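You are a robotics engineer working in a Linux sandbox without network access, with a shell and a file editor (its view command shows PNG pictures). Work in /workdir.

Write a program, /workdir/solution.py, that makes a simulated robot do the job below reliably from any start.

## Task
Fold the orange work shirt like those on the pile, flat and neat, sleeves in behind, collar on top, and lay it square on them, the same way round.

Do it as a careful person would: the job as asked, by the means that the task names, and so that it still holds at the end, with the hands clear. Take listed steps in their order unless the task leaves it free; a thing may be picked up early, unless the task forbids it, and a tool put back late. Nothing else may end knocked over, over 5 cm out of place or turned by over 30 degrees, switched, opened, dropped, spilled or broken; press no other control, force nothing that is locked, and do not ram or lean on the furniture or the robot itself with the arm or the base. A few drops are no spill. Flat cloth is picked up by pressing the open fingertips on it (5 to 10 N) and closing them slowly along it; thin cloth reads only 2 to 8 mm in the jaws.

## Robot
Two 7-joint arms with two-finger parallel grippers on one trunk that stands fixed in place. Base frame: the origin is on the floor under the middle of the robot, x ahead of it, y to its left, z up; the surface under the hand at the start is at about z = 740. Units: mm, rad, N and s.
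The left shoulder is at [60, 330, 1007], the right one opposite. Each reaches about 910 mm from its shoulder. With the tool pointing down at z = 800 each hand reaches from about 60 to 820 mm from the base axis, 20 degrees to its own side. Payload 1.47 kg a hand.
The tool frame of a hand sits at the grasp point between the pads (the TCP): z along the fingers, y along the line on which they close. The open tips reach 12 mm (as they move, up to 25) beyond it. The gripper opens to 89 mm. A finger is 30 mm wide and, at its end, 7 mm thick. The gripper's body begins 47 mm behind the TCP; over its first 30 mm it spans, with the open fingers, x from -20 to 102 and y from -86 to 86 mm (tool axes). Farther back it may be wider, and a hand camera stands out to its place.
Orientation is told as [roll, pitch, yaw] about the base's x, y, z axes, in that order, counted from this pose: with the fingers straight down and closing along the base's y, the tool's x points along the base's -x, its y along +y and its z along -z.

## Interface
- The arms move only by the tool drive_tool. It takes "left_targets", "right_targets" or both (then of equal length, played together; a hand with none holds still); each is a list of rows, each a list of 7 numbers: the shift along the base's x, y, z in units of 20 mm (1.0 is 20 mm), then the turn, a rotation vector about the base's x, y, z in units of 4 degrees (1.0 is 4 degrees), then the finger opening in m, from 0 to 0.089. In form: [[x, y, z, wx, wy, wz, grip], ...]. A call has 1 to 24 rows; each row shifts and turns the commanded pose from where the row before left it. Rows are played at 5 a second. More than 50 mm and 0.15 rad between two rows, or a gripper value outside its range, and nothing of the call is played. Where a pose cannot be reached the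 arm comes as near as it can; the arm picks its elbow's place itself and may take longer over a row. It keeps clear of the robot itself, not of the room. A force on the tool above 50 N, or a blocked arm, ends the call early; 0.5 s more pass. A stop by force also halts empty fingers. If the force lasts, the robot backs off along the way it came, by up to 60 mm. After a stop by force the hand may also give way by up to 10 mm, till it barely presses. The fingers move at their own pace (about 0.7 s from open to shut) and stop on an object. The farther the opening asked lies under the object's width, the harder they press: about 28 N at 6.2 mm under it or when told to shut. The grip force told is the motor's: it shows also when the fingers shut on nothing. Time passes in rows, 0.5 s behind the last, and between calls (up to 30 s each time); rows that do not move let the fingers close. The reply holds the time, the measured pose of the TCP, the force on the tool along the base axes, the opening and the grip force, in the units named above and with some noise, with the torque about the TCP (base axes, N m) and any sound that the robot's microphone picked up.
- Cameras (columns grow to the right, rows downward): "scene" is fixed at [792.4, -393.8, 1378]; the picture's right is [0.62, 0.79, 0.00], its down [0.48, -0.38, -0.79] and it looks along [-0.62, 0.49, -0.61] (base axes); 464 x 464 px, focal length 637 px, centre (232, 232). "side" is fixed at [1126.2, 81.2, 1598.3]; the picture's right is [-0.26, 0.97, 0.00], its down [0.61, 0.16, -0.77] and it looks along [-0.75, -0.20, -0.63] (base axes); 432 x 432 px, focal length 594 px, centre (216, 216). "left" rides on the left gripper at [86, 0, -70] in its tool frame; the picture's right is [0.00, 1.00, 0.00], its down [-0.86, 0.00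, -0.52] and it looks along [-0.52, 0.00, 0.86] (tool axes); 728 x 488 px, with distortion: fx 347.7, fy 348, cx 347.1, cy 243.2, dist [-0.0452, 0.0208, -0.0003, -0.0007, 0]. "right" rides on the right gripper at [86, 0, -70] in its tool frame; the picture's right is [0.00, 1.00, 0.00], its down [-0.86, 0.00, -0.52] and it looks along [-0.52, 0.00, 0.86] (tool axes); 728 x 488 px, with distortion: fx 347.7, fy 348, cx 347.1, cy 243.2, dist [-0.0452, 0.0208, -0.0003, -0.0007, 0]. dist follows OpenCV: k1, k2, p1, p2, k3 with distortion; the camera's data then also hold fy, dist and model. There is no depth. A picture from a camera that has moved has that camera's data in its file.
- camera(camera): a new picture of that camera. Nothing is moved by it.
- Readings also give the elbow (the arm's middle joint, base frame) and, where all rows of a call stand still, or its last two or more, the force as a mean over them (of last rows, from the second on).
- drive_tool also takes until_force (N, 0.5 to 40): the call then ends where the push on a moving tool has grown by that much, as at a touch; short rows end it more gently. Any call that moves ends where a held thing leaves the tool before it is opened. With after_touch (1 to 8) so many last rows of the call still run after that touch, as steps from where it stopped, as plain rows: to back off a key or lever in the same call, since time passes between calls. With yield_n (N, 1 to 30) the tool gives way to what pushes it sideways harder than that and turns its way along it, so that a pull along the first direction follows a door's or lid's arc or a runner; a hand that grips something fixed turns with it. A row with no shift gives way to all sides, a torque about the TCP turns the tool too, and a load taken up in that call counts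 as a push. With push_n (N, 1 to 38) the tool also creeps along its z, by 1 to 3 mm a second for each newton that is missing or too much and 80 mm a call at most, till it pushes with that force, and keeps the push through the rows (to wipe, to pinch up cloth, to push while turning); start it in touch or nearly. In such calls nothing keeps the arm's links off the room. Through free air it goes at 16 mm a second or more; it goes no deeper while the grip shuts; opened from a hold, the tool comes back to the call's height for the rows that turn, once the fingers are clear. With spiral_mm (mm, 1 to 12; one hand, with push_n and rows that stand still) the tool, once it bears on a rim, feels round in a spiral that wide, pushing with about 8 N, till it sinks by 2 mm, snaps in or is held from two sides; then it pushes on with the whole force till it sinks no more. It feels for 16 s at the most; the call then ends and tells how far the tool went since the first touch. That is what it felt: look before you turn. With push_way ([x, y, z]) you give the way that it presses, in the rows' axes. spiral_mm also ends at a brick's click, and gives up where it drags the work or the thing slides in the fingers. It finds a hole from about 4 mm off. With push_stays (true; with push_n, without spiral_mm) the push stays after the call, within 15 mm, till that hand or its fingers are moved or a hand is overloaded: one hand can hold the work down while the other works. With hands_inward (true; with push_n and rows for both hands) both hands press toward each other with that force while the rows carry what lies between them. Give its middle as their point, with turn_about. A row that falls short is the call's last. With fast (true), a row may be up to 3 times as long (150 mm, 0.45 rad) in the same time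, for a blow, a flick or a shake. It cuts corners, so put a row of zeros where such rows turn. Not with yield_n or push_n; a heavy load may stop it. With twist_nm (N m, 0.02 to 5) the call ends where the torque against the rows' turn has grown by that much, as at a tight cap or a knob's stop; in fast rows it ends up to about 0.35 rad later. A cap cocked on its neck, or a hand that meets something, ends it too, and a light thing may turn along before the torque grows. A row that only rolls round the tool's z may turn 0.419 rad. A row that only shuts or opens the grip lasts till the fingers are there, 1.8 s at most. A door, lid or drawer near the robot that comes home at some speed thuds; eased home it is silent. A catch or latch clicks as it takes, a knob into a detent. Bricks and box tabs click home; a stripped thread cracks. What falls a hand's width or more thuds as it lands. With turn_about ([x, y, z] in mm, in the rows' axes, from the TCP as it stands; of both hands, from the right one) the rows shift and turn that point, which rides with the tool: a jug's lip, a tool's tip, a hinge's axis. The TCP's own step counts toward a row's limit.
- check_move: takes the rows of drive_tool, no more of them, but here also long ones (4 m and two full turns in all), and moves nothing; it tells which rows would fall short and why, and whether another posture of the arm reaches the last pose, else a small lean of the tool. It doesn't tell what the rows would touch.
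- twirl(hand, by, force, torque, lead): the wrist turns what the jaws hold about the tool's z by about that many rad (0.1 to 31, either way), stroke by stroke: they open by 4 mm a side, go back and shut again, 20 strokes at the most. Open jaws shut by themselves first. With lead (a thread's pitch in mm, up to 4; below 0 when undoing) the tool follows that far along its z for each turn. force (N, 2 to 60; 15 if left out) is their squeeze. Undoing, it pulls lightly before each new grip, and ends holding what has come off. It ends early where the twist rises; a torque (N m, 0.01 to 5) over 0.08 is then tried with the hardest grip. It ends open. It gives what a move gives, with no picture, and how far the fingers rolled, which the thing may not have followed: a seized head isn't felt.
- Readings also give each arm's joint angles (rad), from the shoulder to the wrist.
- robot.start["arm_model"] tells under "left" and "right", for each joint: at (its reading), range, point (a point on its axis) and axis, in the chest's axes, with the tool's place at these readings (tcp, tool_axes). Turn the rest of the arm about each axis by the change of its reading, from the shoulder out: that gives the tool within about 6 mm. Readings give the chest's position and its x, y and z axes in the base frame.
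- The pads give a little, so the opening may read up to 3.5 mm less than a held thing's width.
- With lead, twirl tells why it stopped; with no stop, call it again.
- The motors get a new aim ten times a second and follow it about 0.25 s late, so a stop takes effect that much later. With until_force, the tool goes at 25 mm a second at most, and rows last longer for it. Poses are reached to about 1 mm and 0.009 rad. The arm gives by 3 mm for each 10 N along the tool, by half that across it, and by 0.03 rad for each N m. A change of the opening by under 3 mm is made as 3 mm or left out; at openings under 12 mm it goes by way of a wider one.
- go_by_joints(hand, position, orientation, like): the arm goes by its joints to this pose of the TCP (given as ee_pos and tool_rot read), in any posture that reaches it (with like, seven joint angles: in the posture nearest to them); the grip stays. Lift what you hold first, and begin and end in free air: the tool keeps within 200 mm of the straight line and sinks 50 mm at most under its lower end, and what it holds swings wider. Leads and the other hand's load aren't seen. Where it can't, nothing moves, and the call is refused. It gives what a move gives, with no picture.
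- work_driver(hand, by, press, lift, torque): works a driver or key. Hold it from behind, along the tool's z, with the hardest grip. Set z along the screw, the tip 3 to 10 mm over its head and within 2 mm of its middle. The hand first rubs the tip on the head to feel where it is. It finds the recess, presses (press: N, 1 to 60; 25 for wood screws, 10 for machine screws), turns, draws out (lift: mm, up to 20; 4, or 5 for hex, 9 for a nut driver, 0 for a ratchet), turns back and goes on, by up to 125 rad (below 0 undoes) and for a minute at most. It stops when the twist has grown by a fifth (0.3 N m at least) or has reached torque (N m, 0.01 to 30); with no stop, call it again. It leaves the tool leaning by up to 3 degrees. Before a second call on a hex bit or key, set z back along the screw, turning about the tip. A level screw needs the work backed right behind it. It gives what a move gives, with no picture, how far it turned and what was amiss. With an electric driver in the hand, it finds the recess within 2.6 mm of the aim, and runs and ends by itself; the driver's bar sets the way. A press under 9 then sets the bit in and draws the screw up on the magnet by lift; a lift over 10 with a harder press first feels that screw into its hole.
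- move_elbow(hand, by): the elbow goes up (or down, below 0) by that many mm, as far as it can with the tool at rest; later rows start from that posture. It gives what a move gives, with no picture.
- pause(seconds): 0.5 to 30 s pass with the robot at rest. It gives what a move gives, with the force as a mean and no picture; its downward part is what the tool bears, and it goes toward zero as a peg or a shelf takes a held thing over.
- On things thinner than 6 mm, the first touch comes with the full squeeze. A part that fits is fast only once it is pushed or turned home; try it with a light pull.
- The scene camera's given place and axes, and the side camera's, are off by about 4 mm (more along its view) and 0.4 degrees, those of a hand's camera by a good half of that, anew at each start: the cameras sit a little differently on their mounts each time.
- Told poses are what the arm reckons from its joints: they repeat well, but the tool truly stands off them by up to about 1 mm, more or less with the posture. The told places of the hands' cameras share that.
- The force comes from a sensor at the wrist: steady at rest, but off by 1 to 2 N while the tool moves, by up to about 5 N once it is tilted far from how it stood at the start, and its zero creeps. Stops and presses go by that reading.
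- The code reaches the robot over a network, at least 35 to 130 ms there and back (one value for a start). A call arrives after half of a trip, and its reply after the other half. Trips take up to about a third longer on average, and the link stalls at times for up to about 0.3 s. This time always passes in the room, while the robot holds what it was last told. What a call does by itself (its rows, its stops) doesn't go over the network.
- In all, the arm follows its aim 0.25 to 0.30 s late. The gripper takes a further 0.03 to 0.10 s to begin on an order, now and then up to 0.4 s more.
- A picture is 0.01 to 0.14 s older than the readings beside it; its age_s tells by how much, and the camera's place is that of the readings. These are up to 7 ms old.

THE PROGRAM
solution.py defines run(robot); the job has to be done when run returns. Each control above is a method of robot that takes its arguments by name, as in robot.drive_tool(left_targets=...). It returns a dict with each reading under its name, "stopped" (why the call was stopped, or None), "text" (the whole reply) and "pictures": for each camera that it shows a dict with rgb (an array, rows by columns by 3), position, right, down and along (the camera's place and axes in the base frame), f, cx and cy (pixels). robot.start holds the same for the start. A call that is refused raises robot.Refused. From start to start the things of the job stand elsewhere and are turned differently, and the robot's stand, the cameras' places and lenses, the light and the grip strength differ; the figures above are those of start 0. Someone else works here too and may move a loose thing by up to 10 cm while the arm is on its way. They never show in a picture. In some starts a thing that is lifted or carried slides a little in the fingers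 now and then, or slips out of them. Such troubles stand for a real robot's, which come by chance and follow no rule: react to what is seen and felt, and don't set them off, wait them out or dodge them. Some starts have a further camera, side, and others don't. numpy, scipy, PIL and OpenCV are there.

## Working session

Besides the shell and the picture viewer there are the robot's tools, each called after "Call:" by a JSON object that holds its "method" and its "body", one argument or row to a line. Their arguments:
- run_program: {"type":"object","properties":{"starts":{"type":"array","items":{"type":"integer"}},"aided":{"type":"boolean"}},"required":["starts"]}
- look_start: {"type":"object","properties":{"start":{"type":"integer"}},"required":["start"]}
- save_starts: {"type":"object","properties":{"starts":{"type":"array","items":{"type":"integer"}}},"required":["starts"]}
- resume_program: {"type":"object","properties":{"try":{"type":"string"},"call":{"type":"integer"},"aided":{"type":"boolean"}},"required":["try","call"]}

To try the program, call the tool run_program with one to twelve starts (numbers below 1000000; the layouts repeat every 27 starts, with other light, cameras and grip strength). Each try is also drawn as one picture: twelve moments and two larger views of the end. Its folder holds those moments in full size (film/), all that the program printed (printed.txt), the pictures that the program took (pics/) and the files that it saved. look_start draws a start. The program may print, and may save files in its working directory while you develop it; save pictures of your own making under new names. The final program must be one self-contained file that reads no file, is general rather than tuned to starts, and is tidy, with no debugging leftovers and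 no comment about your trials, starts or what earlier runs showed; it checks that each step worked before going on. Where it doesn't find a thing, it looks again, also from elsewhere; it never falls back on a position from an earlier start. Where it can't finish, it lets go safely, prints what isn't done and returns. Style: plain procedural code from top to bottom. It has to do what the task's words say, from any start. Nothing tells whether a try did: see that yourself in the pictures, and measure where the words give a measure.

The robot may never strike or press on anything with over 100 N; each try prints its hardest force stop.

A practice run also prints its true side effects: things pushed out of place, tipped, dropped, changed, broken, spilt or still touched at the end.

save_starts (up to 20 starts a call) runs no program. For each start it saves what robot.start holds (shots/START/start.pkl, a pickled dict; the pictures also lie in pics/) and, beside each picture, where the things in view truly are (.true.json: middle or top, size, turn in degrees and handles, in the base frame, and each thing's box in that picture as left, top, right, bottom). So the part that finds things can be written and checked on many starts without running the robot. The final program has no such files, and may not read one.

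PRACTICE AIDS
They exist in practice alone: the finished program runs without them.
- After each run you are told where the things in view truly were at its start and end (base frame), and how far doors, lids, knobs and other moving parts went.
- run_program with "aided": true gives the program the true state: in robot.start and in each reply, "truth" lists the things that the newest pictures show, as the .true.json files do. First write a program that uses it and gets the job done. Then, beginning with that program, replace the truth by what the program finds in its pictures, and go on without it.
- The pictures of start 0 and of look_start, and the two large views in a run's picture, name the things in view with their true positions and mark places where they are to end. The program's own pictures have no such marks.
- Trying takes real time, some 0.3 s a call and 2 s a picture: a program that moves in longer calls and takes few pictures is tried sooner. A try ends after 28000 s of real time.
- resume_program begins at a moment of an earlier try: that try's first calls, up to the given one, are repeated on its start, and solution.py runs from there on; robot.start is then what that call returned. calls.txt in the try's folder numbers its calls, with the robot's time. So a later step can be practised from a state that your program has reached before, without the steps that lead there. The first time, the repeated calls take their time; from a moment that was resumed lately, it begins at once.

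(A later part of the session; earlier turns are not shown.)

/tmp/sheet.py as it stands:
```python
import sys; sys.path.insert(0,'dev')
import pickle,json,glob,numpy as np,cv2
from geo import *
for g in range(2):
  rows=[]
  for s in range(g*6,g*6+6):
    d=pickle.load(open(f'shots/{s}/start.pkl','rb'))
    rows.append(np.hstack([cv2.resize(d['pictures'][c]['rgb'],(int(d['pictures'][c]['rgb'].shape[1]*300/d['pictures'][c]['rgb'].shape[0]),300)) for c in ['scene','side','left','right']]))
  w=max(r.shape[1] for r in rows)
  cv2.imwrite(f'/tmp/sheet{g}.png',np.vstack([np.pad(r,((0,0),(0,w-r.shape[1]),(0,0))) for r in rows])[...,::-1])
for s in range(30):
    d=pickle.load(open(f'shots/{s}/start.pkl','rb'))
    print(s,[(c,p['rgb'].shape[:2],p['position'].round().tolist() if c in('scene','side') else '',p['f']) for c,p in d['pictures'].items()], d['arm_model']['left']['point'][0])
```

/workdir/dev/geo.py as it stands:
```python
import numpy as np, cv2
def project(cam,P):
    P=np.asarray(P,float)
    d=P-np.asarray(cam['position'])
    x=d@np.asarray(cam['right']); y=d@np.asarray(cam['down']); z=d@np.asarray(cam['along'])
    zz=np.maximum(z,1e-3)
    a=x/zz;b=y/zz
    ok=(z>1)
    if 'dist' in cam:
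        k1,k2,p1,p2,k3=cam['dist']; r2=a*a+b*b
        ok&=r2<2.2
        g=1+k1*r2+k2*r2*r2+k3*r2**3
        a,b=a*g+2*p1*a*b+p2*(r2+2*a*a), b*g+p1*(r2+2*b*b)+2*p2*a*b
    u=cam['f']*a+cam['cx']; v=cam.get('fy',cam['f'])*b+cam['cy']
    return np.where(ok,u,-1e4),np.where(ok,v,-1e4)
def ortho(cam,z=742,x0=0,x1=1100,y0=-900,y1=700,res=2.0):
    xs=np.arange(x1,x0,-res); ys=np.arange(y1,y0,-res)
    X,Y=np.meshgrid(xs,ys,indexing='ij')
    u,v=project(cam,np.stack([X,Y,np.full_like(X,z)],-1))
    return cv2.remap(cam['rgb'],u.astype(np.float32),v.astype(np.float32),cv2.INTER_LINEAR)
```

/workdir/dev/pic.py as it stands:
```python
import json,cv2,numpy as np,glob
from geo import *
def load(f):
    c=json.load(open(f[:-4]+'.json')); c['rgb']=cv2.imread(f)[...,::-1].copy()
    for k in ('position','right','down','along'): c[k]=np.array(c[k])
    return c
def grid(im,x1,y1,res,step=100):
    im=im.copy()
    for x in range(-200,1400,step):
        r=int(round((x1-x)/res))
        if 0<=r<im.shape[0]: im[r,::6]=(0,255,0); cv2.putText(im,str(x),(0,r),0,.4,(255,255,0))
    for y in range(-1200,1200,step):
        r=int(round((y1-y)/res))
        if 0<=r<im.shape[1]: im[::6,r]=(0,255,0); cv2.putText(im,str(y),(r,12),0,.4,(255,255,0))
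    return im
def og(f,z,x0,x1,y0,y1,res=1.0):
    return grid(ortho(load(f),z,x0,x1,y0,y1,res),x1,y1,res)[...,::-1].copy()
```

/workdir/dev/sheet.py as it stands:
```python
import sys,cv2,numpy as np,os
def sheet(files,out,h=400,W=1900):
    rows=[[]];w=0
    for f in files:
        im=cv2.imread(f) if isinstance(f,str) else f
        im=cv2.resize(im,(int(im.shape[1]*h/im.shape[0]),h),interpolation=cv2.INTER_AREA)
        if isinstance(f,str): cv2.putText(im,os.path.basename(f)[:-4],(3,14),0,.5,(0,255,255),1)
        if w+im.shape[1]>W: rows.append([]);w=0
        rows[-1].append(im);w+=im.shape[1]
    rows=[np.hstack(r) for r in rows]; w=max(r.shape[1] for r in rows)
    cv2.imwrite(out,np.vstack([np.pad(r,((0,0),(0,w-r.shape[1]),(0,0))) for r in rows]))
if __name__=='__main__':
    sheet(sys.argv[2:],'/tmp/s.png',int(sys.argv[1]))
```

```bash
cd /workdir && cat dev/wrap.py && cat dev/show.py && ls runs | tail -30 && diff <(cat dev/main.py dev/wrap.py) solution.py && echo same
```

```text
# ---- development wrapper
import time as _time
_T0 = _time.time()


class _Log:
    def __init__(self, robot):
        self.r, self.start, self.Refused, self.n = robot, robot.start, robot.Refused, 0

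    def __getattr__(self, name):
        def call(**kw):
            r = getattr(self.r, name)(**kw)
            self.n += 1
            if name != "camera":
                rows = len(kw.get("left_targets") or kw.get("right_targets") or [])
                print("#%d %s%d t=%.1f/%.0f" % (self.n, name[0], rows, r["time_s"], _time.time() - _T0),
                      *["%s%s F%s w%.1f" % (h[0], np.round(r[h + "_ee_pos"]).astype(int).tolist(), r[h + "_force"], r[h + "_width"]) for h in HANDS
                        if name != "drive_tool" or h + "_targets" in kw], ("STOP " + r["stopped"][:90]) if r["stopped"] else "")
            else:
                for t in r.get("truth") or []:
                    key = (t["name"], str(t["centre"]))
                    if key not in state.setdefault("told", set()):
                        state["told"].add(key)
                        if "own_corners" in t:
                            print("   truth own", np.array(t["own_corners"]).astype(int).tolist(), "neck", t.get("neck"), "top", t["top_z"], "corners", np.array(t["corners"]).astype(int).tolist())
                        elif t["centre"][2] > 780:
                            print("   truth pile", t["centre"], t["yaw"] + 90)
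            return r
        return call


def _short(v):
    if isinstance(v, np.ndarray):
        return "mask" if v.ndim > 1 else v.round().astype(int).tolist()
        return {k: _short(x) for k, x in v.items()}
    if isinstance(v, (tuple, list)):
        return [_short(x) for x in v]
    return round(float(v), 1) if isinstance(v, (float, np.floating)) else v


def _traced(name):
    f = globals()[name]
    def g(*a, **k):
        out = f(*a, **k)
        print("  ", name, "->", _short(out))
        return out
    globals()[name] = g


for _n in ("find_pile", "find_shoulders", "measure_half", "stray_area", "measure_folded", "half_fault", "folded_fault"):
    if _n in globals():
        _traced(_n)
_top_view, _run = top_view, run


def top_view(hands, z):
    out = _top_view(hands, z)
    state["views"] = state.get("views", 0) + 1
    cv2.imwrite("top_%02d.png" % state["views"], out[0][..., ::-1])
    print("   view", state["views"], z)
    return out


def _resume(robot):
    s = robot.start
    state.update(robot=_Log(robot), reply=s, grip={h: 0.0 if s[h + "_grip_force"] > 5 else min(OPEN, round(s[h + "_width"]) / 1000) for h in HANDS})


def run(robot):
    _run(_Log(robot))
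import sys,glob,cv2,numpy as np
sys.path.insert(0,'/workdir/dev')
from sheet import sheet
from pic import grid
def top(f,x0=150,x1=950,y0=-450,y1=650,s=2):
    im=cv2.imread(f)[int((1100-x1)/2):int((1100-x0)/2),int((900-y1)/2):int((900-y0)/2)]
    im=cv2.resize(im,None,fx=s,fy=s,interpolation=cv2.INTER_CUBIC)
    im=grid(im[...,::-1],x1,y1,2/s)[...,::-1].copy()
    cv2.putText(im,f.split('runs/')[-1],(40,35),0,.6,(255,0,0),2)
    return im
if __name__=='__main__':
    h=int(sys.argv[1]); ims=[]; box=dict()
    for f in sys.argv[2:]:
        if f.startswith('box='): box=dict(zip(('x0','x1','y0','y1'),map(int,f[4:].split(',')))); continue
        ims.append(top(f,**box) if '/top_' in f else f)
    sheet(ims,'/tmp/s.png',h)
003_start1
004_start17
005_start1
005_start17
005_start23
005_start8
006_start17
006_start7
007_start1
008_start7
009_start0
009_start7
010_start0
010_start8
011_start0
011_start16
012_start0
013_start16
014_start16
015_start0
016_start0
016_start8
017_start0
018_start0
019_start0
same
```

Call:
{"method": "run_program", "body": {
  "starts": [8,23],
  "aided": true
}}

```text
start 8: the program ran to its end; ended at 106 s after 51 calls; force stops 0; side effects: none; picture: runs/020_start8/film.png
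truly, at the start (base frame, mm): orange work shirt middle [544.0, 87.0, 759.0], its own corners (two of the hem, then the upper outer ends) [[520.0, 336.0, 742.0], [418.0, -99.0, 745.0], [590.0, -106.0, 741.0], [607.0, 277.0, 741.0]], the middle of its top edge [644.0, 43.0, 742.0], 37% lying open; folded orange work shirt middle [570.0, -438.0, 789.0], turned -101.0 degrees; folded orange work shirt middle [582.0, -439.0, 769.0], turned -100.0 degrees; folded orange work shirt middle [575.0, -441.0, 749.0], turned -103.0 degrees
truly, at the end (base frame, mm): orange work shirt middle [555.0, -432.0, 810.0], its own corners (two of the hem, then the upper outer ends) [[689.0, -430.0, 800.0], [668.0, -480.0, 804.0], [646.0, -376.0, 800.0], [612.0, -492.0, 808.0]], the middle of its top edge [735.0, -474.0, 801.0], 29% lying open; folded orange work shirt middle [568.0, -435.0, 789.0], turned -104.0 degrees
] F[0.0, 0.2, 0.3] w88.8 
   view 5 791.0
#24 d16 t=51.2/309 r[566, -387, 757] F[-0.2, -0.2, -0.2] w88.8 
#25 d1 t=52.0/310 r[561, -410, 757] F[0.3, -0.2, 0.0] w88.8 
#26 d4 t=54.1/312 r[561, -411, 927] F[0.0, -0.1, 0.0] w88.8 
#27 d14 t=57.5/316 r[506, -225, 1221] F[-0.2, 0.6, -2.8] w88.8 
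   truth pile [563.0, -224.0, 789.0] -8.0
   view 6 791.0
   find_pile -> [[564, -228], -7.3, [354, 280], 'mask']
#29 d6 t=60.2/319 l[548, 310, 1222] F[-0.3, 0.9, 0.4] w88.8 r[548, 19, 1222] F[-0.5, 1.1, -3.0] w88.8 
   view 7 752.0
   measure_half -> [{'left': [683, 325], 'right': [675, 73]}, [369, 156], [369, 304], 336.3]
#32 d14 t=64.6/326 l[683, 325, 864] F[-0.2, -0.2, 0.1] w59.6 r[675, 70, 864] F[0.5, -0.1, 0.4] w60.0 
   view 8 755.0
#35 d3 t=66.1/334 l[683, 325, 783] F[-0.2, 0.0, -0.1] w59.6 r[674, 70, 782] F[0.1, -0.2, -0.1] w60.0 
#36 d13 t=70.7/387 l[684, 325, 769] F[-0.5, 0.0, 6.9] w7.6 r[675, 71, 771] F[0.3, 0.5, 6.7] w6.8 
#37 d3 t=72.0/403 l[661, 325, 844] F[-0.2, -0.2, -0.1] w7.2 r[652, 71, 843] F[0.1, 0.5, -0.4] w6.4 
#38 d20 t=76.7/459 l[460, 68, 1316] F[1.5, 0.2, -0.6] w6.8 r[695, 20, 1308] F[-2.1, 2.0, -3.5] w6.4 
#39 d24 t=83.0/538 l[411, -222, 985] F[0.1, 0.0, 0.2] w6.4 r[657, -271, 992] F[-0.2, -0.1, -0.4] w6.4 
#40 d8 t=85.2/567 l[424, -81, 840] F[-0.1, -0.9, 0.9] w6.4 r[670, -119, 841] F[-0.1, -1.1, 1.1] w6.4 
#41 d4 t=87.5/583 l[424, -81, 949] F[-0.2, -0.1, 0.2] w32.4 r[670, -119, 948] F[0.0, 0.0, 0.1] w31.6 
#42 d11 t=90.3/587 l[436, 300, 1221] F[-0.2, 1.1, 0.5] w32.4 
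#43 d8 t=92.4/590 r[510, -228, 1220] F[-0.5, 1.0, -3.1] w88.8 
   truth own [[683, -207, 800], [666, -259, 804], [634, -158, 800], [612, -277, 808]] neck [731.0, -247.0, 800.0] top 830.0 corners [[728, -104, 820], [400, -70, 819], [369, -332, 813], [715, -383, 804]]
   view 9 815.0
   find_pile -> [[569, -226], -7.4, [369, 281], 'mask']
#45 d14 t=96.0/596 r[570, -30, 934] F[-0.6, 0.0, -0.3] w88.8 
   view 10 791.0
#47 d16 t=99.8/634 r[581, -272, 770] F[-2.0, 9.0, 11.6] w90.4 
#48 d1 t=100.6/641 r[581, -262, 760] F[-2.0, -0.1, 5.2] w90.0 
#49 d4 t=102.2/647 r[585, -251, 932] F[-1.3, 0.9, -0.7] w88.8 
#50 d14 t=106.3/653 r[519, -441, 1221] F[-0.7, 1.0, -2.6] w88.8 
   truth own [[689, -430, 800], [668, -480, 804], [646, -376, 800], [612, -492, 808]] neck [735.0, -474.0, 801.0] top 830.0 corners [[744, -331, 819], [421, -267, 818], [365, -524, 814], [706, -607, 804]]
   truth pile [568.0, -435.0, 789.0] -14.0
   view 11 815.0
   find_pile -> [[575, -437], -13.0, [369, 280], 'mask']

start 23: the program ran to its end; ended at 120 s after 49 calls; force stops 1, the hardest at 50 N; side effects: wear pile was pushed out of place; wear pile is still touched; picture: runs/020_start23/film.png
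truly, at the start (base frame, mm): orange work shirt middle [508.0, -93.0, 759.0], its own corners (two of the hem, then the upper outer ends) [[370.0, 116.0, 742.0], [483.0, -316.0, 745.0], [639.0, -243.0, 741.0], [475.0, 105.0, 741.0]], the middle of its top edge [617.0, -85.0, 742.0], 37% lying open; folded orange work shirt middle [650.0, -602.0, 789.0], turned -97.0 degrees
truly, at the end (base frame, mm): orange work shirt middle [625.0, -521.0, 810.0], its own corners (two of the hem, then the upper outer ends) [[779.0, -444.0, 804.0], [721.0, -502.0, 803.0], [705.0, -445.0, 800.0], [699.0, -563.0, 808.0]], the middle of its top edge [813.0, -542.0, 800.0], 29% lying open; folded orange work shirt middle [644.0, -498.0, 749.0], turned -98.0 degrees; folded orange work shirt middle [637.0, -513.0, 789.0], turned -95.0 degrees; folded orange work shirt middle [652.0, -521.0, 769.0], turned -96.0 degrees
], -6.5, [356, 283], 'mask']
#22 d14 t=54.4/348 r[682, -785, 934] F[0.9, -0.7, 0.1] w88.8 
   view 5 791.0
#24 d24 t=60.0/366 r[604, -435, 757] F[0.7, -2.4, 1.3] w88.8 
#25 d2 t=61.7/370 r[594, -389, 758] F[0.3, -0.3, 0.0] w88.8 
#26 d1 t=62.5/371 r[590, -412, 756] F[0.3, 0.1, -0.2] w88.8 
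#27 d4 t=64.7/373 r[591, -412, 928] F[0.4, -0.5, 0.3] w88.8 
#28 d14 t=68.1/376 r[507, -226, 1221] F[0.3, -0.3, 0.3] w88.8 
   truth pile [580.0, -216.0, 789.0] -3.0
   view 6 791.0
   find_pile -> [[580, -221], -1.7, [356, 287], 'mask']
#30 d6 t=70.4/380 l[547, 310, 1222] F[0.3, -0.4, 0.0] w88.8 r[546, 21, 1221] F[-0.1, -0.3, 0.1] w88.8 
   view 7 752.0
   measure_half -> [{'left': [676, 325], 'right': [670, 73]}, [370, 145], [379, 294], 333.6]
#33 d14 t=75.0/388 l[676, 325, 866] F[0.0, -0.3, 0.0] w60.1 r[670, 68, 865] F[0.2, -0.4, -0.1] w60.1 
   view 8 755.0
#36 d3 t=77.2/399 l[675, 325, 783] F[0.1, 0.0, 0.3] w60.1 r[670, 68, 784] F[0.4, -0.3, -0.1] w60.1 
#37 d13 t=87.0/558 l[677, 325, 770] F[-0.4, -0.8, 6.9] w6.9 r[672, 69, 771] F[0.0, -0.1, 7.3] w8.0 
#38 d3 t=89.0/604 l[656, 325, 845] F[2.3, -0.5, 1.2] w6.0 r[648, 69, 842] F[0.2, 0.2, 0.0] w7.6 
#39 d21 t=94.6/686 l[446, 66, 1314] F[1.6, -0.4, -0.3] w5.2 r[687, 41, 1307] F[-1.3, 0.0, -0.5] w7.1 
#40 d2 t=95.6/696 l[443, 66, 1315] F[2.9, -0.4, -1.0] w5.2 r[690, 40, 1306] F[-3.1, 0.2, -0.7] w7.1 
#41 d24 t=101.0/765 l[427, -230, 985] F[0.1, -0.1, 0.2] w4.8 r[687, -256, 993] F[-0.1, -0.8, 0.5] w7.1 
#42 d8 t=103.2/803 l[426, -89, 840] F[0.2, -1.9, 1.7] w4.8 r[685, -102, 840] F[-0.2, -0.9, 1.2] w7.1 
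#43 d4 t=105.5/821 l[427, -89, 949] F[-0.1, -0.4, 0.1] w31.6 r[685, -101, 949] F[0.0, -0.3, 0.1] w32.3 
#44 d11 t=108.3/823 l[436, 300, 1222] F[0.5, -0.4, -0.2] w31.6 
#45 d8 t=110.7/826 r[527, -222, 1222] F[-0.2, -0.3, 0.4] w88.8 
   truth own [[719, -138, 803], [664, -197, 803], [645, -141, 800], [643, -259, 808]] neck [756.0, -234.0, 800.0] top 838.0 corners [[736, -78, 818], [409, -89, 820], [389, -332, 824], [750, -363, 811]]
   view 9 815.0
   find_pile -> [[580, -216], -0.8, [378, 285], 'mask']
#47 d13 t=114.8/830 r[557, -23, 934] F[0.1, -0.4, 0.4] w88.8 
   view 10 791.0
#49 d24 t=120.0/879 r[626, -356, 776] F[0.9, 0.3, 3.3] w90.0 STOP stopped in row 23 (right hand): the force on the tool passed its limit at 50 N (the readin
Not done: a move was stopped: stopped in row 23 (right hand): the force on the tool passed its limit at 50 N (the readings are from after the stop); the commanded pose is now the measured one
```

View /workdir/runs/020_start8/film.png

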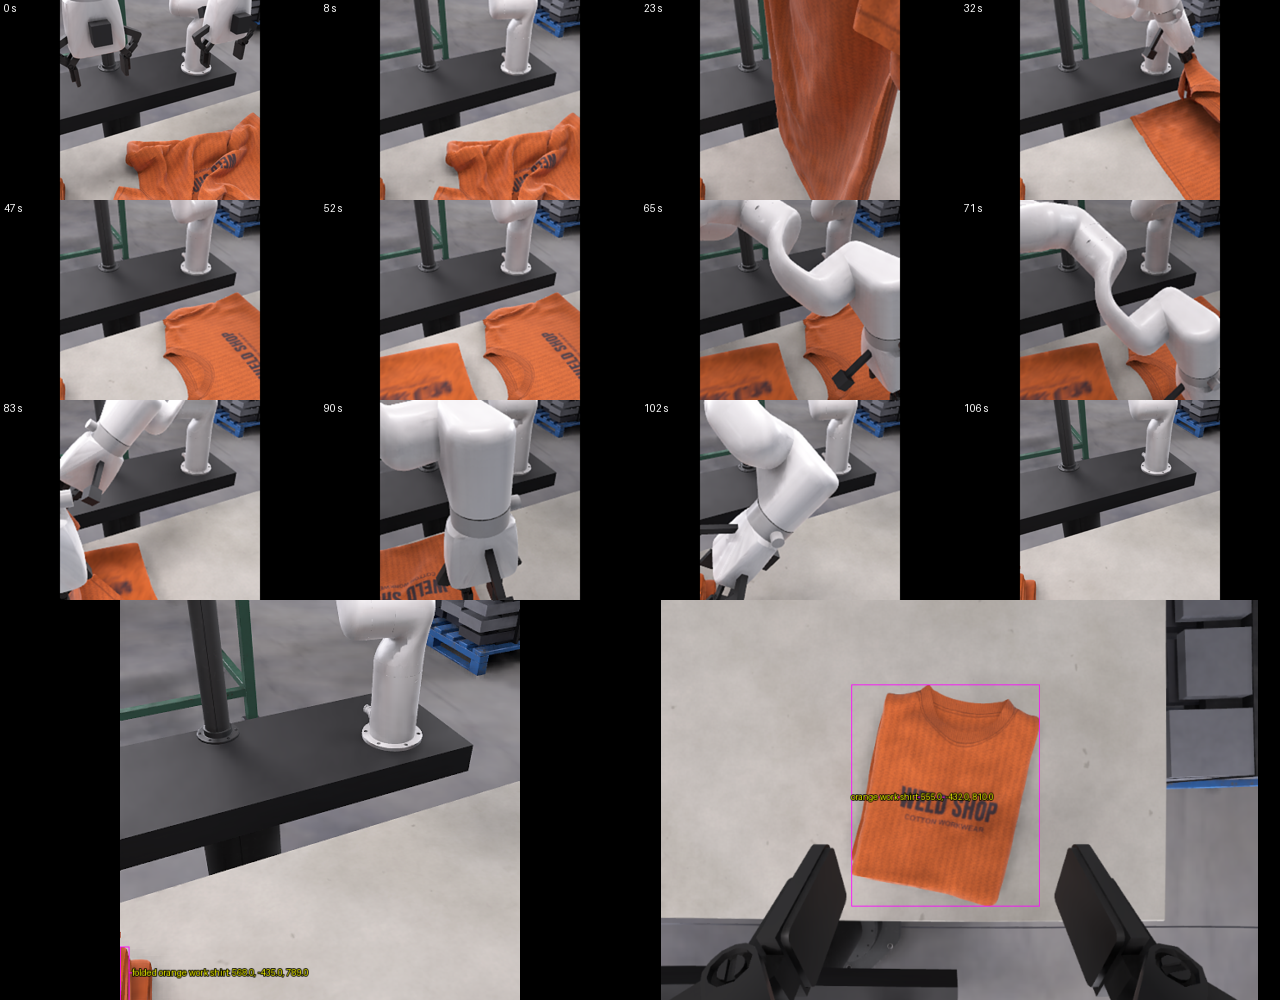

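View /workdir/runs/020_start23/film.png

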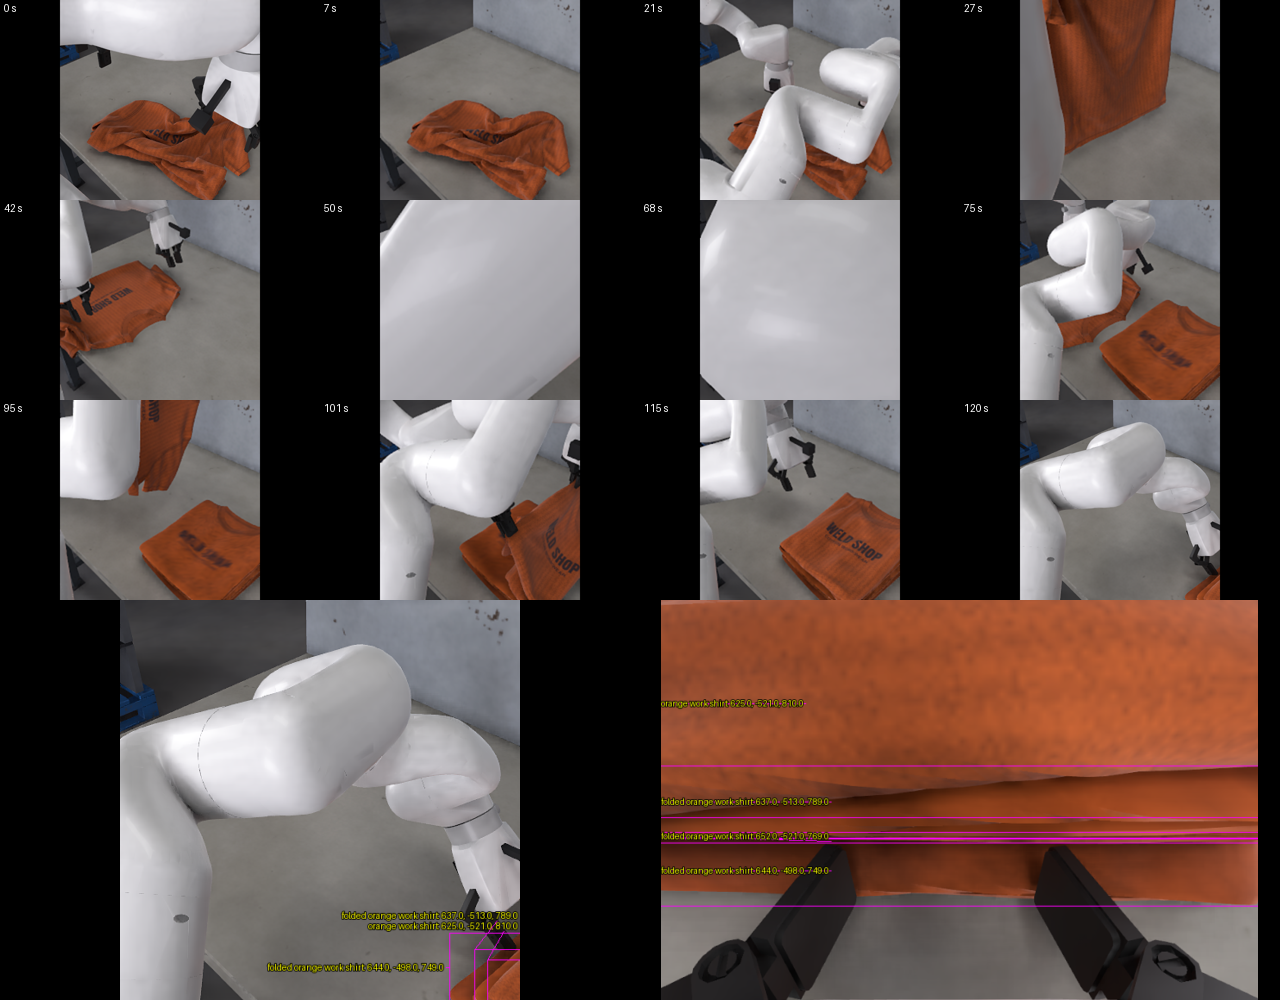

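```bash
cd /workdir && cat runs/020_start8/printed.txt | head -40; echo; cat runs/020_start23/printed.txt | head -40; ls runs/020_start8 runs/020_start8/film runs/020_start8/pics
```

```text
#1 g0 t=4.1/4 l[450, 250, 1300] F[0.1, 1.1, 0.3] w88.8 r[440, -142, 1045] F[-0.1, 0.1, 0.0] w88.8 
#2 g0 t=7.9/8 l[450, 250, 1300] F[-0.2, 1.2, 0.2] w88.8 r[450, -250, 1301] F[-0.7, 1.1, -2.6] w88.8 
   truth own [[520, 336, 742], [418, -99, 745], [590, -106, 741], [607, 277, 741]] neck [644.0, 43.0, 742.0] top 806.0 corners [[719, 239, 743], [449, 303, 786], [383, -87, 770], [720, -136, 743]]
   view 1 745.0
   find_shoulders -> [{'left': [698, 231], 'right': [719, -109]}, 3.6]
#5 d12 t=11.3/16 l[698, 232, 865] F[-0.1, -0.5, 0.1] w45.2 r[719, -109, 864] F[-0.4, 0.0, -0.5] w44.8 
   truth pile [570.0, -438.0, 789.0] -11.0
   view 2 748.0
#8 d3 t=12.8/27 l[698, 232, 783] F[0.0, -0.1, 0.0] w45.2 r[720, -109, 783] F[-0.4, 0.0, -0.2] w44.8 
#9 d11 t=18.0/96 l[700, 232, 767] F[-0.6, 0.4, 7.3] w4.4 r[721, -108, 767] F[-0.3, 0.5, 6.8] w3.6 
#10 d23 t=23.3/163 l[704, -55, 1375] F[-0.6, 2.3, 0.2] w4.0 r[337, -73, 1389] F[0.5, 0.5, -1.5] w3.2 
#11 d2 t=24.3/171 l[708, -54, 1375] F[-0.8, 2.2, 0.4] w4.0 r[332, -73, 1388] F[0.9, 0.4, -1.5] w3.2 
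#12 d2 t=25.2/179 l[712, -54, 1375] F[-1.2, 2.4, 0.2] w4.0 r[328, -72, 1389] F[1.0, 0.3, -1.6] w3.2 
#13 d2 t=26.2/187 l[714, -54, 1375] F[-1.8, 2.2, 0.5] w4.0 r[325, -72, 1389] F[1.8, 0.7, -1.8] w3.2 
#14 d24 t=31.8/237 l[731, 258, 956] F[-0.3, -0.1, -0.3] w4.0 r[337, 244, 954] F[0.9, 0.7, 0.4] w3.2 
#15 d12 t=34.7/270 l[733, 76, 781] F[-0.2, 0.1, 0.6] w4.0 r[337, 77, 780] F[-0.8, 0.4, -0.9] w3.2 
#16 d4 t=36.7/286 l[732, 77, 889] F[-0.1, -0.1, -0.5] w32.0 r[338, 77, 889] F[-0.8, 0.0, -1.6] w32.4 
#17 d13 t=39.9/289 l[548, 310, 1223] F[0.0, 1.1, 0.1] w88.8 r[548, 20, 1221] F[-0.3, 0.9, -2.7] w88.8 
   truth own [[784, 61, 742], [319, 62, 742], [313, 179, 745], [730, 158, 745]] neck [524.0, 9.0, 742.0] top 777.0 corners [[787, 330, 752], [308, 355, 762], [312, 55, 748], [784, 61, 742]]
   view 3 752.0
#20 d11 t=42.9/295 r[522, -427, 1222] F[-0.3, 1.4, -2.7] w88.8 
   view 4 791.0
   find_pile -> [[572, -442], -9.9, [355, 282], 'mask']
#22 d14 t=46.5/299 r[571, -639, 926] F[0.0, 0.2, 0.3] w88.8 
   view 5 791.0
#24 d16 t=51.2/309 r[566, -387, 757] F[-0.2, -0.2, -0.2] w88.8 
#25 d1 t=52.0/310 r[561, -410, 757] F[0.3, -0.2, 0.0] w88.8 
#26 d4 t=54.1/312 r[561, -411, 927] F[0.0, -0.1, 0.0] w88.8 
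#27 d14 t=57.5/316 r[506, -225, 1221] F[-0.2, 0.6, -2.8] w88.8 
   truth pile [563.0, -224.0, 789.0] -8.0
   view 6 791.0
   find_pile -> [[564, -228], -7.3, [354, 280], 'mask']
#29 d6 t=60.2/319 l[548, 310, 1222] F[-0.3, 0.9, 0.4] w88.8 r[548, 19, 1222] F[-0.5, 1.1, -3.0] w88.8 
   view 7 752.0
   measure_half -> [{'left': [683, 325], 'right': [675, 73]}, [369, 156], [369, 304], 336.3]
#32 d14 t=64.6/326 l[683, 325, 864] F[-0.2, -0.2, 0.1] w59.6 r[675, 70, 864] F[0.5, -0.1, 0.4] w60.0 
   view 8 755.0
#35 d3 t=66.1/334 l[683, 325, 783] F[-0.2, 0.0, -0.1] w59.6 r[674, 70, 782] F[0.1, -0.2, -0.1] w60.0 
#36 d13 t=70.7/387 l[684, 325, 769] F[-0.5, 0.0, 6.9] w7.6 r[675, 71, 771] F[0.3, 0.5, 6.7] w6.8 
#37 d3 t=72.0/403 l[661, 325, 844] F[-0.2, -0.2, -0.1] w7.2 r[652, 71, 843] F[0.1, 0.5, -0.4] w6.4 

#1 g0 t=3.8/4 l[450, 250, 1300] F[1.1, -0.3, -0.3] w88.8 r[420, -330, 1051] F[0.2, -0.3, 0.1] w88.8 
#2 g0 t=7.3/8 l[450, 250, 1300] F[0.5, -0.4, 0.0] w88.8 r[450, -250, 1300] F[0.0, 0.0, -0.3] w88.8 
   truth own [[370, 116, 742], [483, -316, 745], [639, -243, 741], [475, 105, 741]] neck [617.0, -85.0, 742.0] top 806.0 corners [[768, -208, 743], [592, 123, 743], [323, 54, 786], [447, -322, 770]]
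   view 1 745.0
   find_shoulders -> [{'left': [581, 103], 'right': [751, -183]}, 31.3]
#5 d13 t=11.2/16 l[580, 103, 865] F[-0.1, -0.2, 0.3] w44.8 r[750, -183, 865] F[0.5, 0.0, 0.4] w45.2 
   truth pile [650.0, -602.0, 789.0] -7.0
   view 2 748.0
#8 d3 t=12.8/28 l[581, 103, 783] F[0.0, 0.0, 0.2] w44.8 r[750, -183, 782] F[0.5, -0.4, -0.3] w45.2 
#9 d11 t=21.2/144 l[582, 103, 769] F[-0.1, 0.7, 6.9] w3.2 r[753, -182, 768] F[-1.0, 0.5, 7.4] w6.0 
#10 d24 t=26.7/207 l[700, -53, 1376] F[0.8, 0.5, -0.5] w3.2 r[340, -72, 1389] F[0.7, -0.1, -0.7] w3.6 
#11 d2 t=27.7/216 l[706, -53, 1377] F[-0.3, 0.1, -0.8] w3.2 r[334, -72, 1388] F[1.0, -0.1, -0.8] w3.6 
#12 d2 t=28.7/224 l[711, -52, 1377] F[-0.7, 0.1, -0.9] w3.2 r[329, -73, 1388] F[1.7, -0.1, -0.9] w3.6 
#13 d2 t=29.7/231 l[714, -53, 1377] F[-1.6, -0.2, -1.1] w3.2 r[326, -73, 1388] F[2.6, -0.3, -1.0] w3.6 
#14 d24 t=35.9/284 l[730, 258, 957] F[-0.6, 0.0, 0.3] w3.2 r[338, 245, 954] F[0.6, 0.0, -0.5] w3.6 
#15 d12 t=39.6/318 l[731, 76, 780] F[-0.5, 0.0, 1.2] w3.2 r[339, 77, 781] F[1.1, 0.2, 0.8] w3.6 
#16 d4 t=42.0/330 l[732, 77, 889] F[0.4, 0.0, 0.5] w32.1 r[339, 77, 889] F[0.4, -0.3, 0.4] w31.6 
#17 d13 t=45.9/336 l[547, 310, 1223] F[0.0, -0.4, -0.2] w88.8 r[547, 19, 1222] F[0.1, -0.3, -0.1] w88.8 
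   truth own [[731, 39, 742], [287, 95, 704], [317, 192, 745], [737, 163, 749]] neck [517.0, 4.0, 742.0] top 784.0 corners [[775, 334, 744], [287, 361, 762], [281, 93, 714], [754, 53, 744]]
   view 3 752.0
#20 d15 t=49.8/343 r[601, -594, 1221] F[0.3, 0.1, 0.6] w88.8 
   view 4 791.0
   find_pile -> [[650, -602], -6.5, [356, 283], 'mask']
#22 d14 t=54.4/348 r[682, -785, 934] F[0.9, -0.7, 0.1] w88.8 
   view 5 791.0
#24 d24 t=60.0/366 r[604, -435, 757] F[0.7, -2.4, 1.3] w88.8 
#25 d2 t=61.7/370 r[594, -389, 758] F[0.3, -0.3, 0.0] w88.8 
#26 d1 t=62.5/371 r[590, -412, 756] F[0.3, 0.1, -0.2] w88.8 
#27 d4 t=64.7/373 r[591, -412, 928] F[0.4, -0.5, 0.3] w88.8 
#28 d14 t=68.1/376 r[507, -226, 1221] F[0.3, -0.3, 0.3] w88.8 
   truth pile [580.0, -216.0, 789.0] -3.0
   view 6 791.0
   find_pile -> [[580, -221], -1.7, [356, 287], 'mask']
#30 d6 t=70.4/380 l[547, 310, 1222] F[0.3, -0.4, 0.0] w88.8 r[546, 21, 1221] F[-0.1, -0.3, 0.1] w88.8 
   view 7 752.0
   measure_half -> [{'left': [676, 325], 'right': [670, 73]}, [370, 145], [379, 294], 333.6]
#33 d14 t=75.0/388 l[676, 325, 866] F[0.0, -0.3, 0.0] w60.1 r[670, 68, 865] F[0.2, -0.4, -0.1] w60.1 
   view 8 755.0
#36 d3 t=77.2/399 l[675, 325, 783] F[0.1, 0.0, 0.3] w60.1 r[670, 68, 784] F[0.4, -0.3, -0.1] w60.1 
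#37 d13 t=87.0/558 l[677, 325, 770] F[-0.4, -0.8, 6.9] w6.9 r[672, 69, 771] F[0.0, -0.1, 7.3] w8.0 
runs/020_start8:
calls.txt
film
film.png
pics
printed.txt
solution.py
top_01.png
top_02.png
top_03.png
top_04.png
top_05.png
top_06.png
top_07.png
top_08.png
top_09.png
top_10.png
top_11.png

runs/020_start8/film:
00_0s.png
01_8s.png
02_23s.png
03_32s.png
04_47s.png
05_52s.png
06_65s.png
07_71s.png
08_83s.png
09_90s.png
10_102s.png
11_106s.png

runs/020_start8/pics:
000_left.json
000_left.png
000_right.json
000_right.png
000_scene.json
000_scene.png
000_side.json
000_side.png
004_left.json
004_left.png
005_right.json
005_right.png
007_left.json
007_left.png
008_right.json
008_right.png
023_left.json
023_left.png
024_right.json
024_right.png
026_right.json
026_right.png
029_right.json
029_right.png
036_right.json
036_right.png
038_left.json
038_left.png
039_right.json
039_right.png
042_left.json
042_left.png
043_right.json
043_right.png
057_right.json
057_right.png
060_right.json
060_right.png
066_right.json
066_right.png
```

```bash
cd /workdir && python3 dev/show.py 620 runs/020_start8/top_07.png runs/020_start23/top_07.png && cp /tmp/s.png /tmp/s1.png && python3 dev/show.py 700 box=330,830,-450,0 runs/020_start8/top_06.png runs/020_start8/top_09.png  runs/020_start23/top_06.png runs/020_start23/top_09.png; cat runs/020_start23/calls.txt | tail -8 | cut -c1-600
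```

```text
42 103.2 s drive_tool
43 105.5 s drive_tool
44 108.3 s drive_tool
45 110.7 s drive_tool
46 110.8 s camera
47 114.8 s drive_tool
48 114.9 s camera
49 120.0 s drive_tool
```

View /tmp/s1.png

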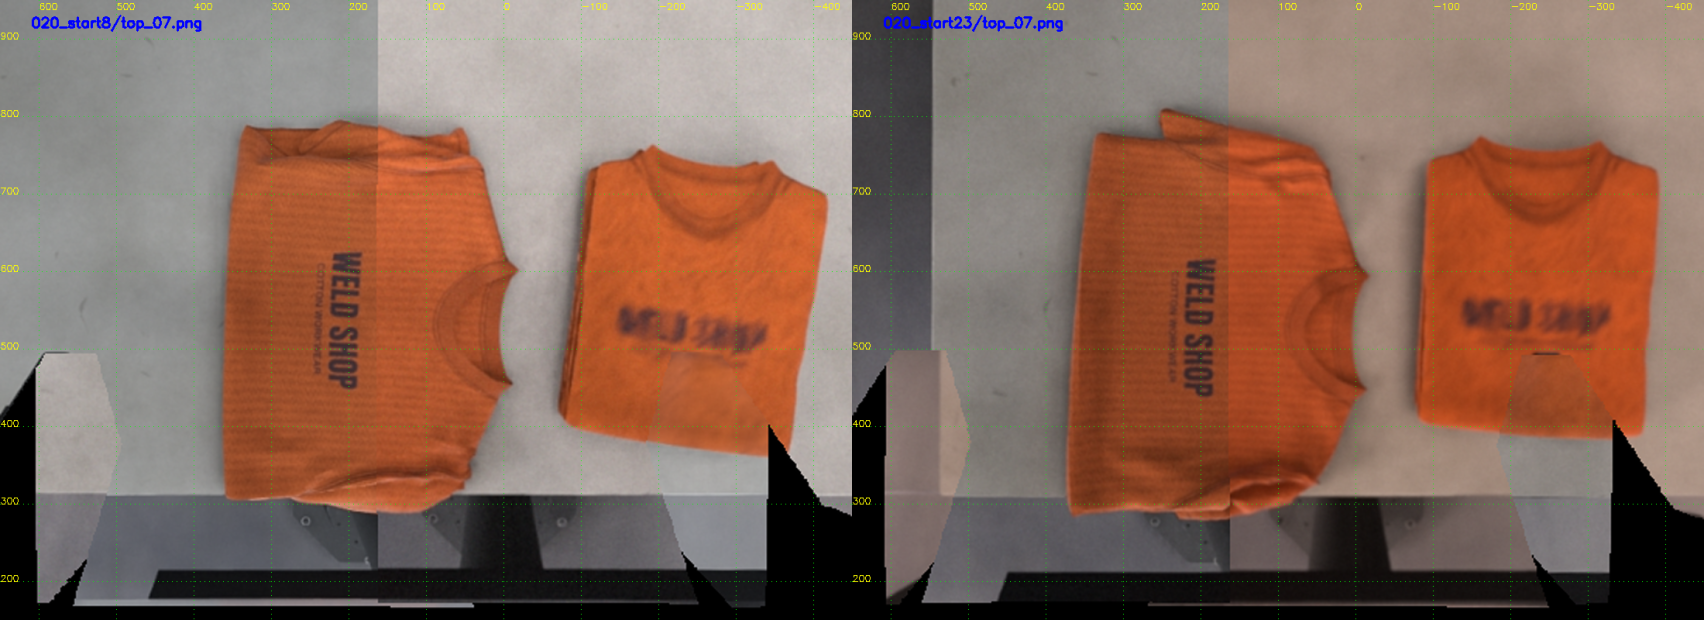

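View /tmp/s.png

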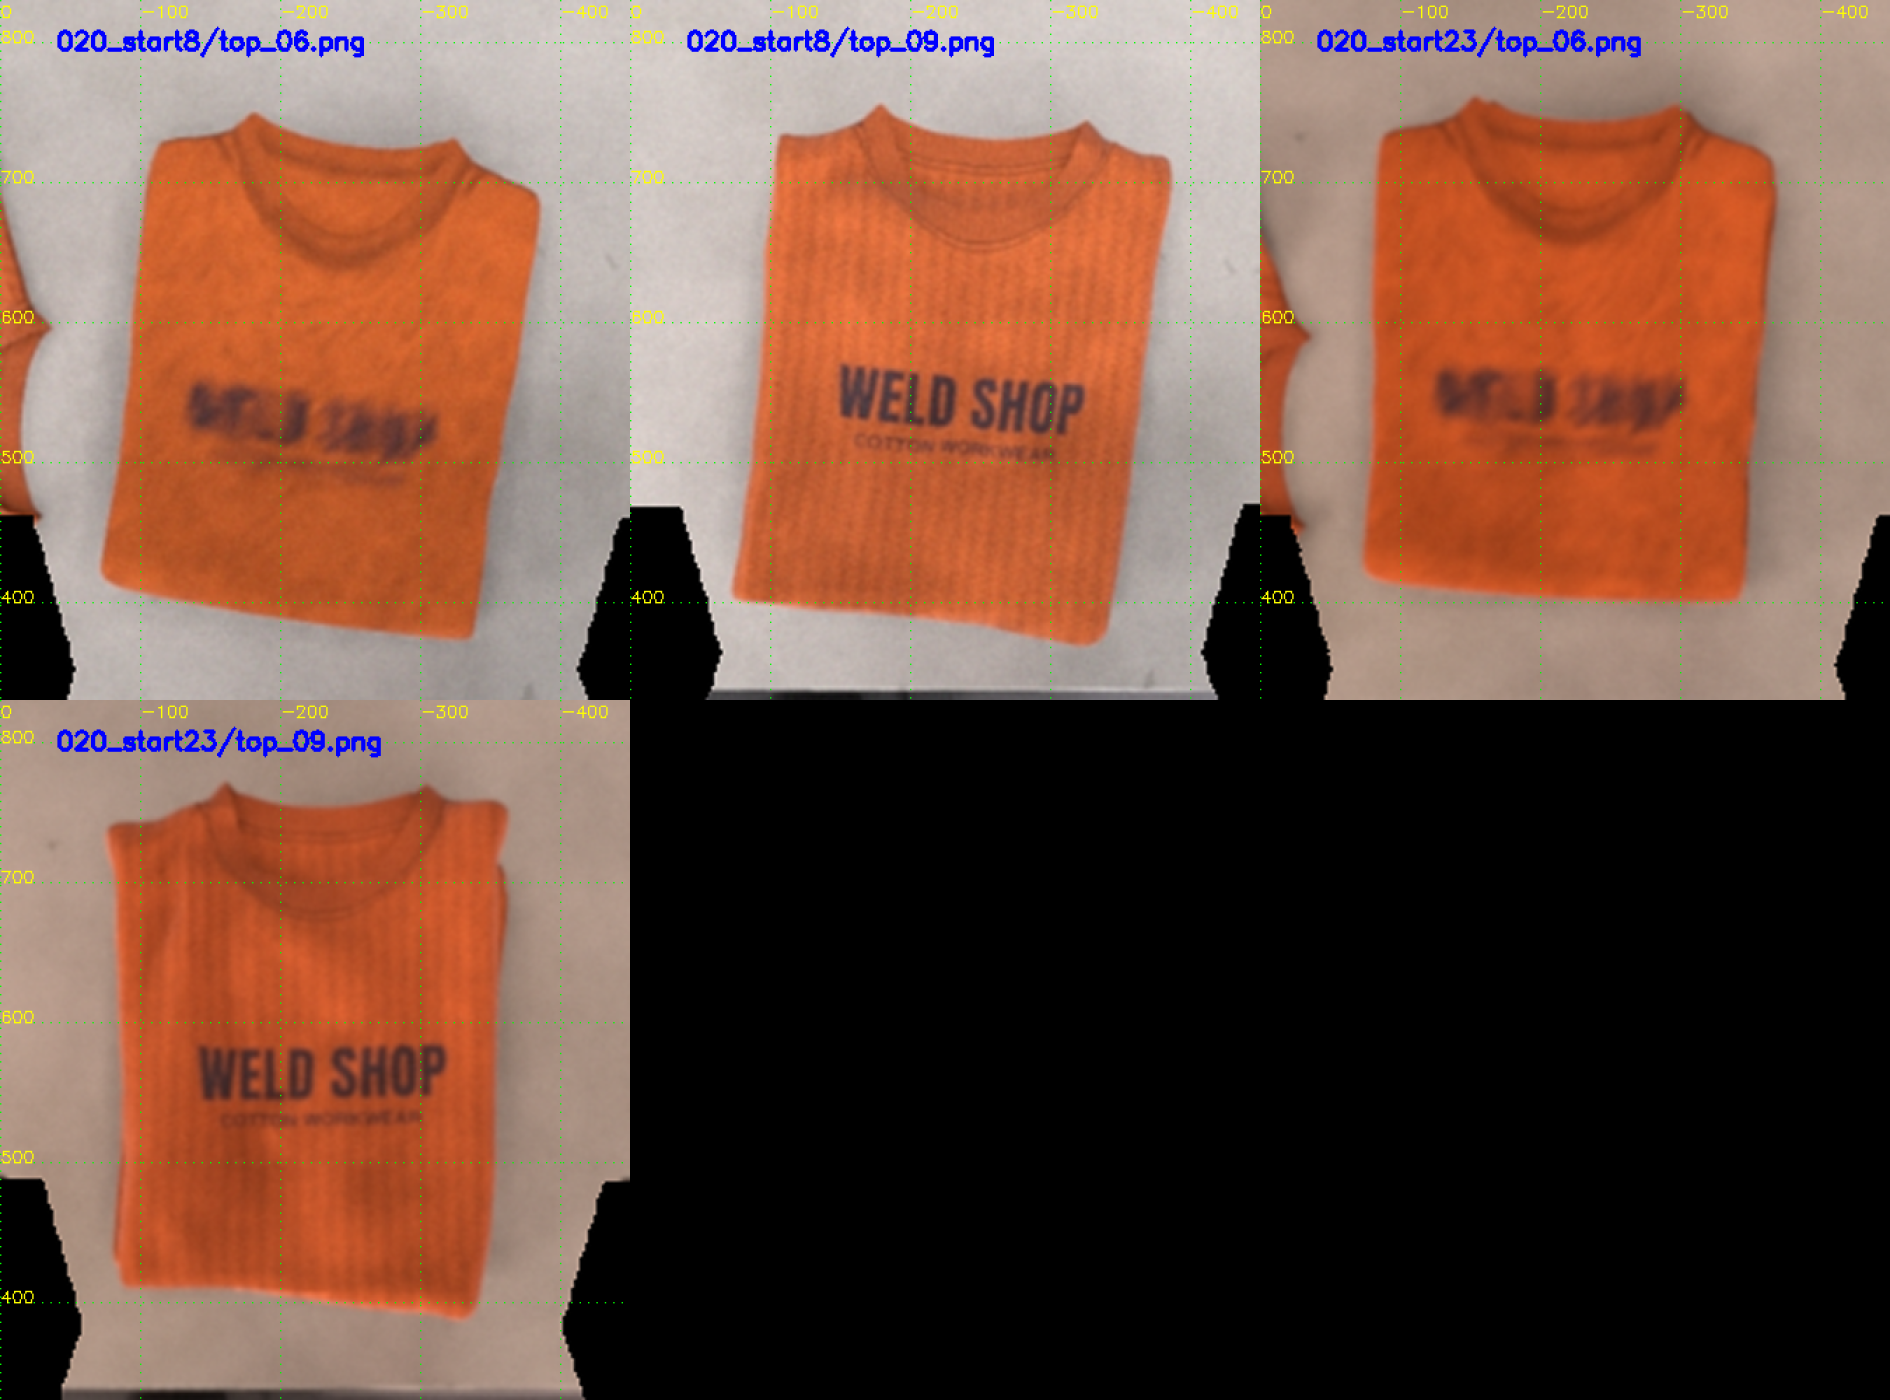

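```bash
cd /workdir && python3 dev/show.py 420 box=200,950,-800,550 runs/020_start8/top_01.png runs/020_start8/top_02.png runs/020_start8/top_05.png runs/020_start8/top_08.png runs/020_start8/top_10.png runs/020_start23/top_05.png; python3 -c "
import json;d=json.load(open('runs/020_start23/pics/000_left.json'));print(d.keys())"; cat dev/sheet.py
```

```text
dict_keys(['position', 'right', 'down', 'along', 'f', 'cx', 'cy', 'fy', 'dist', 'model', 'age_s'])
import sys,cv2,numpy as np,os
def sheet(files,out,h=400,W=1900):
    rows=[[]];w=0
    for f in files:
        im=cv2.imread(f) if isinstance(f,str) else f
        im=cv2.resize(im,(int(im.shape[1]*h/im.shape[0]),h),interpolation=cv2.INTER_AREA)
        if isinstance(f,str): cv2.putText(im,os.path.basename(f)[:-4],(3,14),0,.5,(0,255,255),1)
        if w+im.shape[1]>W: rows.append([]);w=0
        rows[-1].append(im);w+=im.shape[1]
    rows=[np.hstack(r) for r in rows]; w=max(r.shape[1] for r in rows)
    cv2.imwrite(out,np.vstack([np.pad(r,((0,0),(0,w-r.shape[1]),(0,0))) for r in rows]))
if __name__=='__main__':
    sheet(sys.argv[2:],'/tmp/s.png',int(sys.argv[1]))
```

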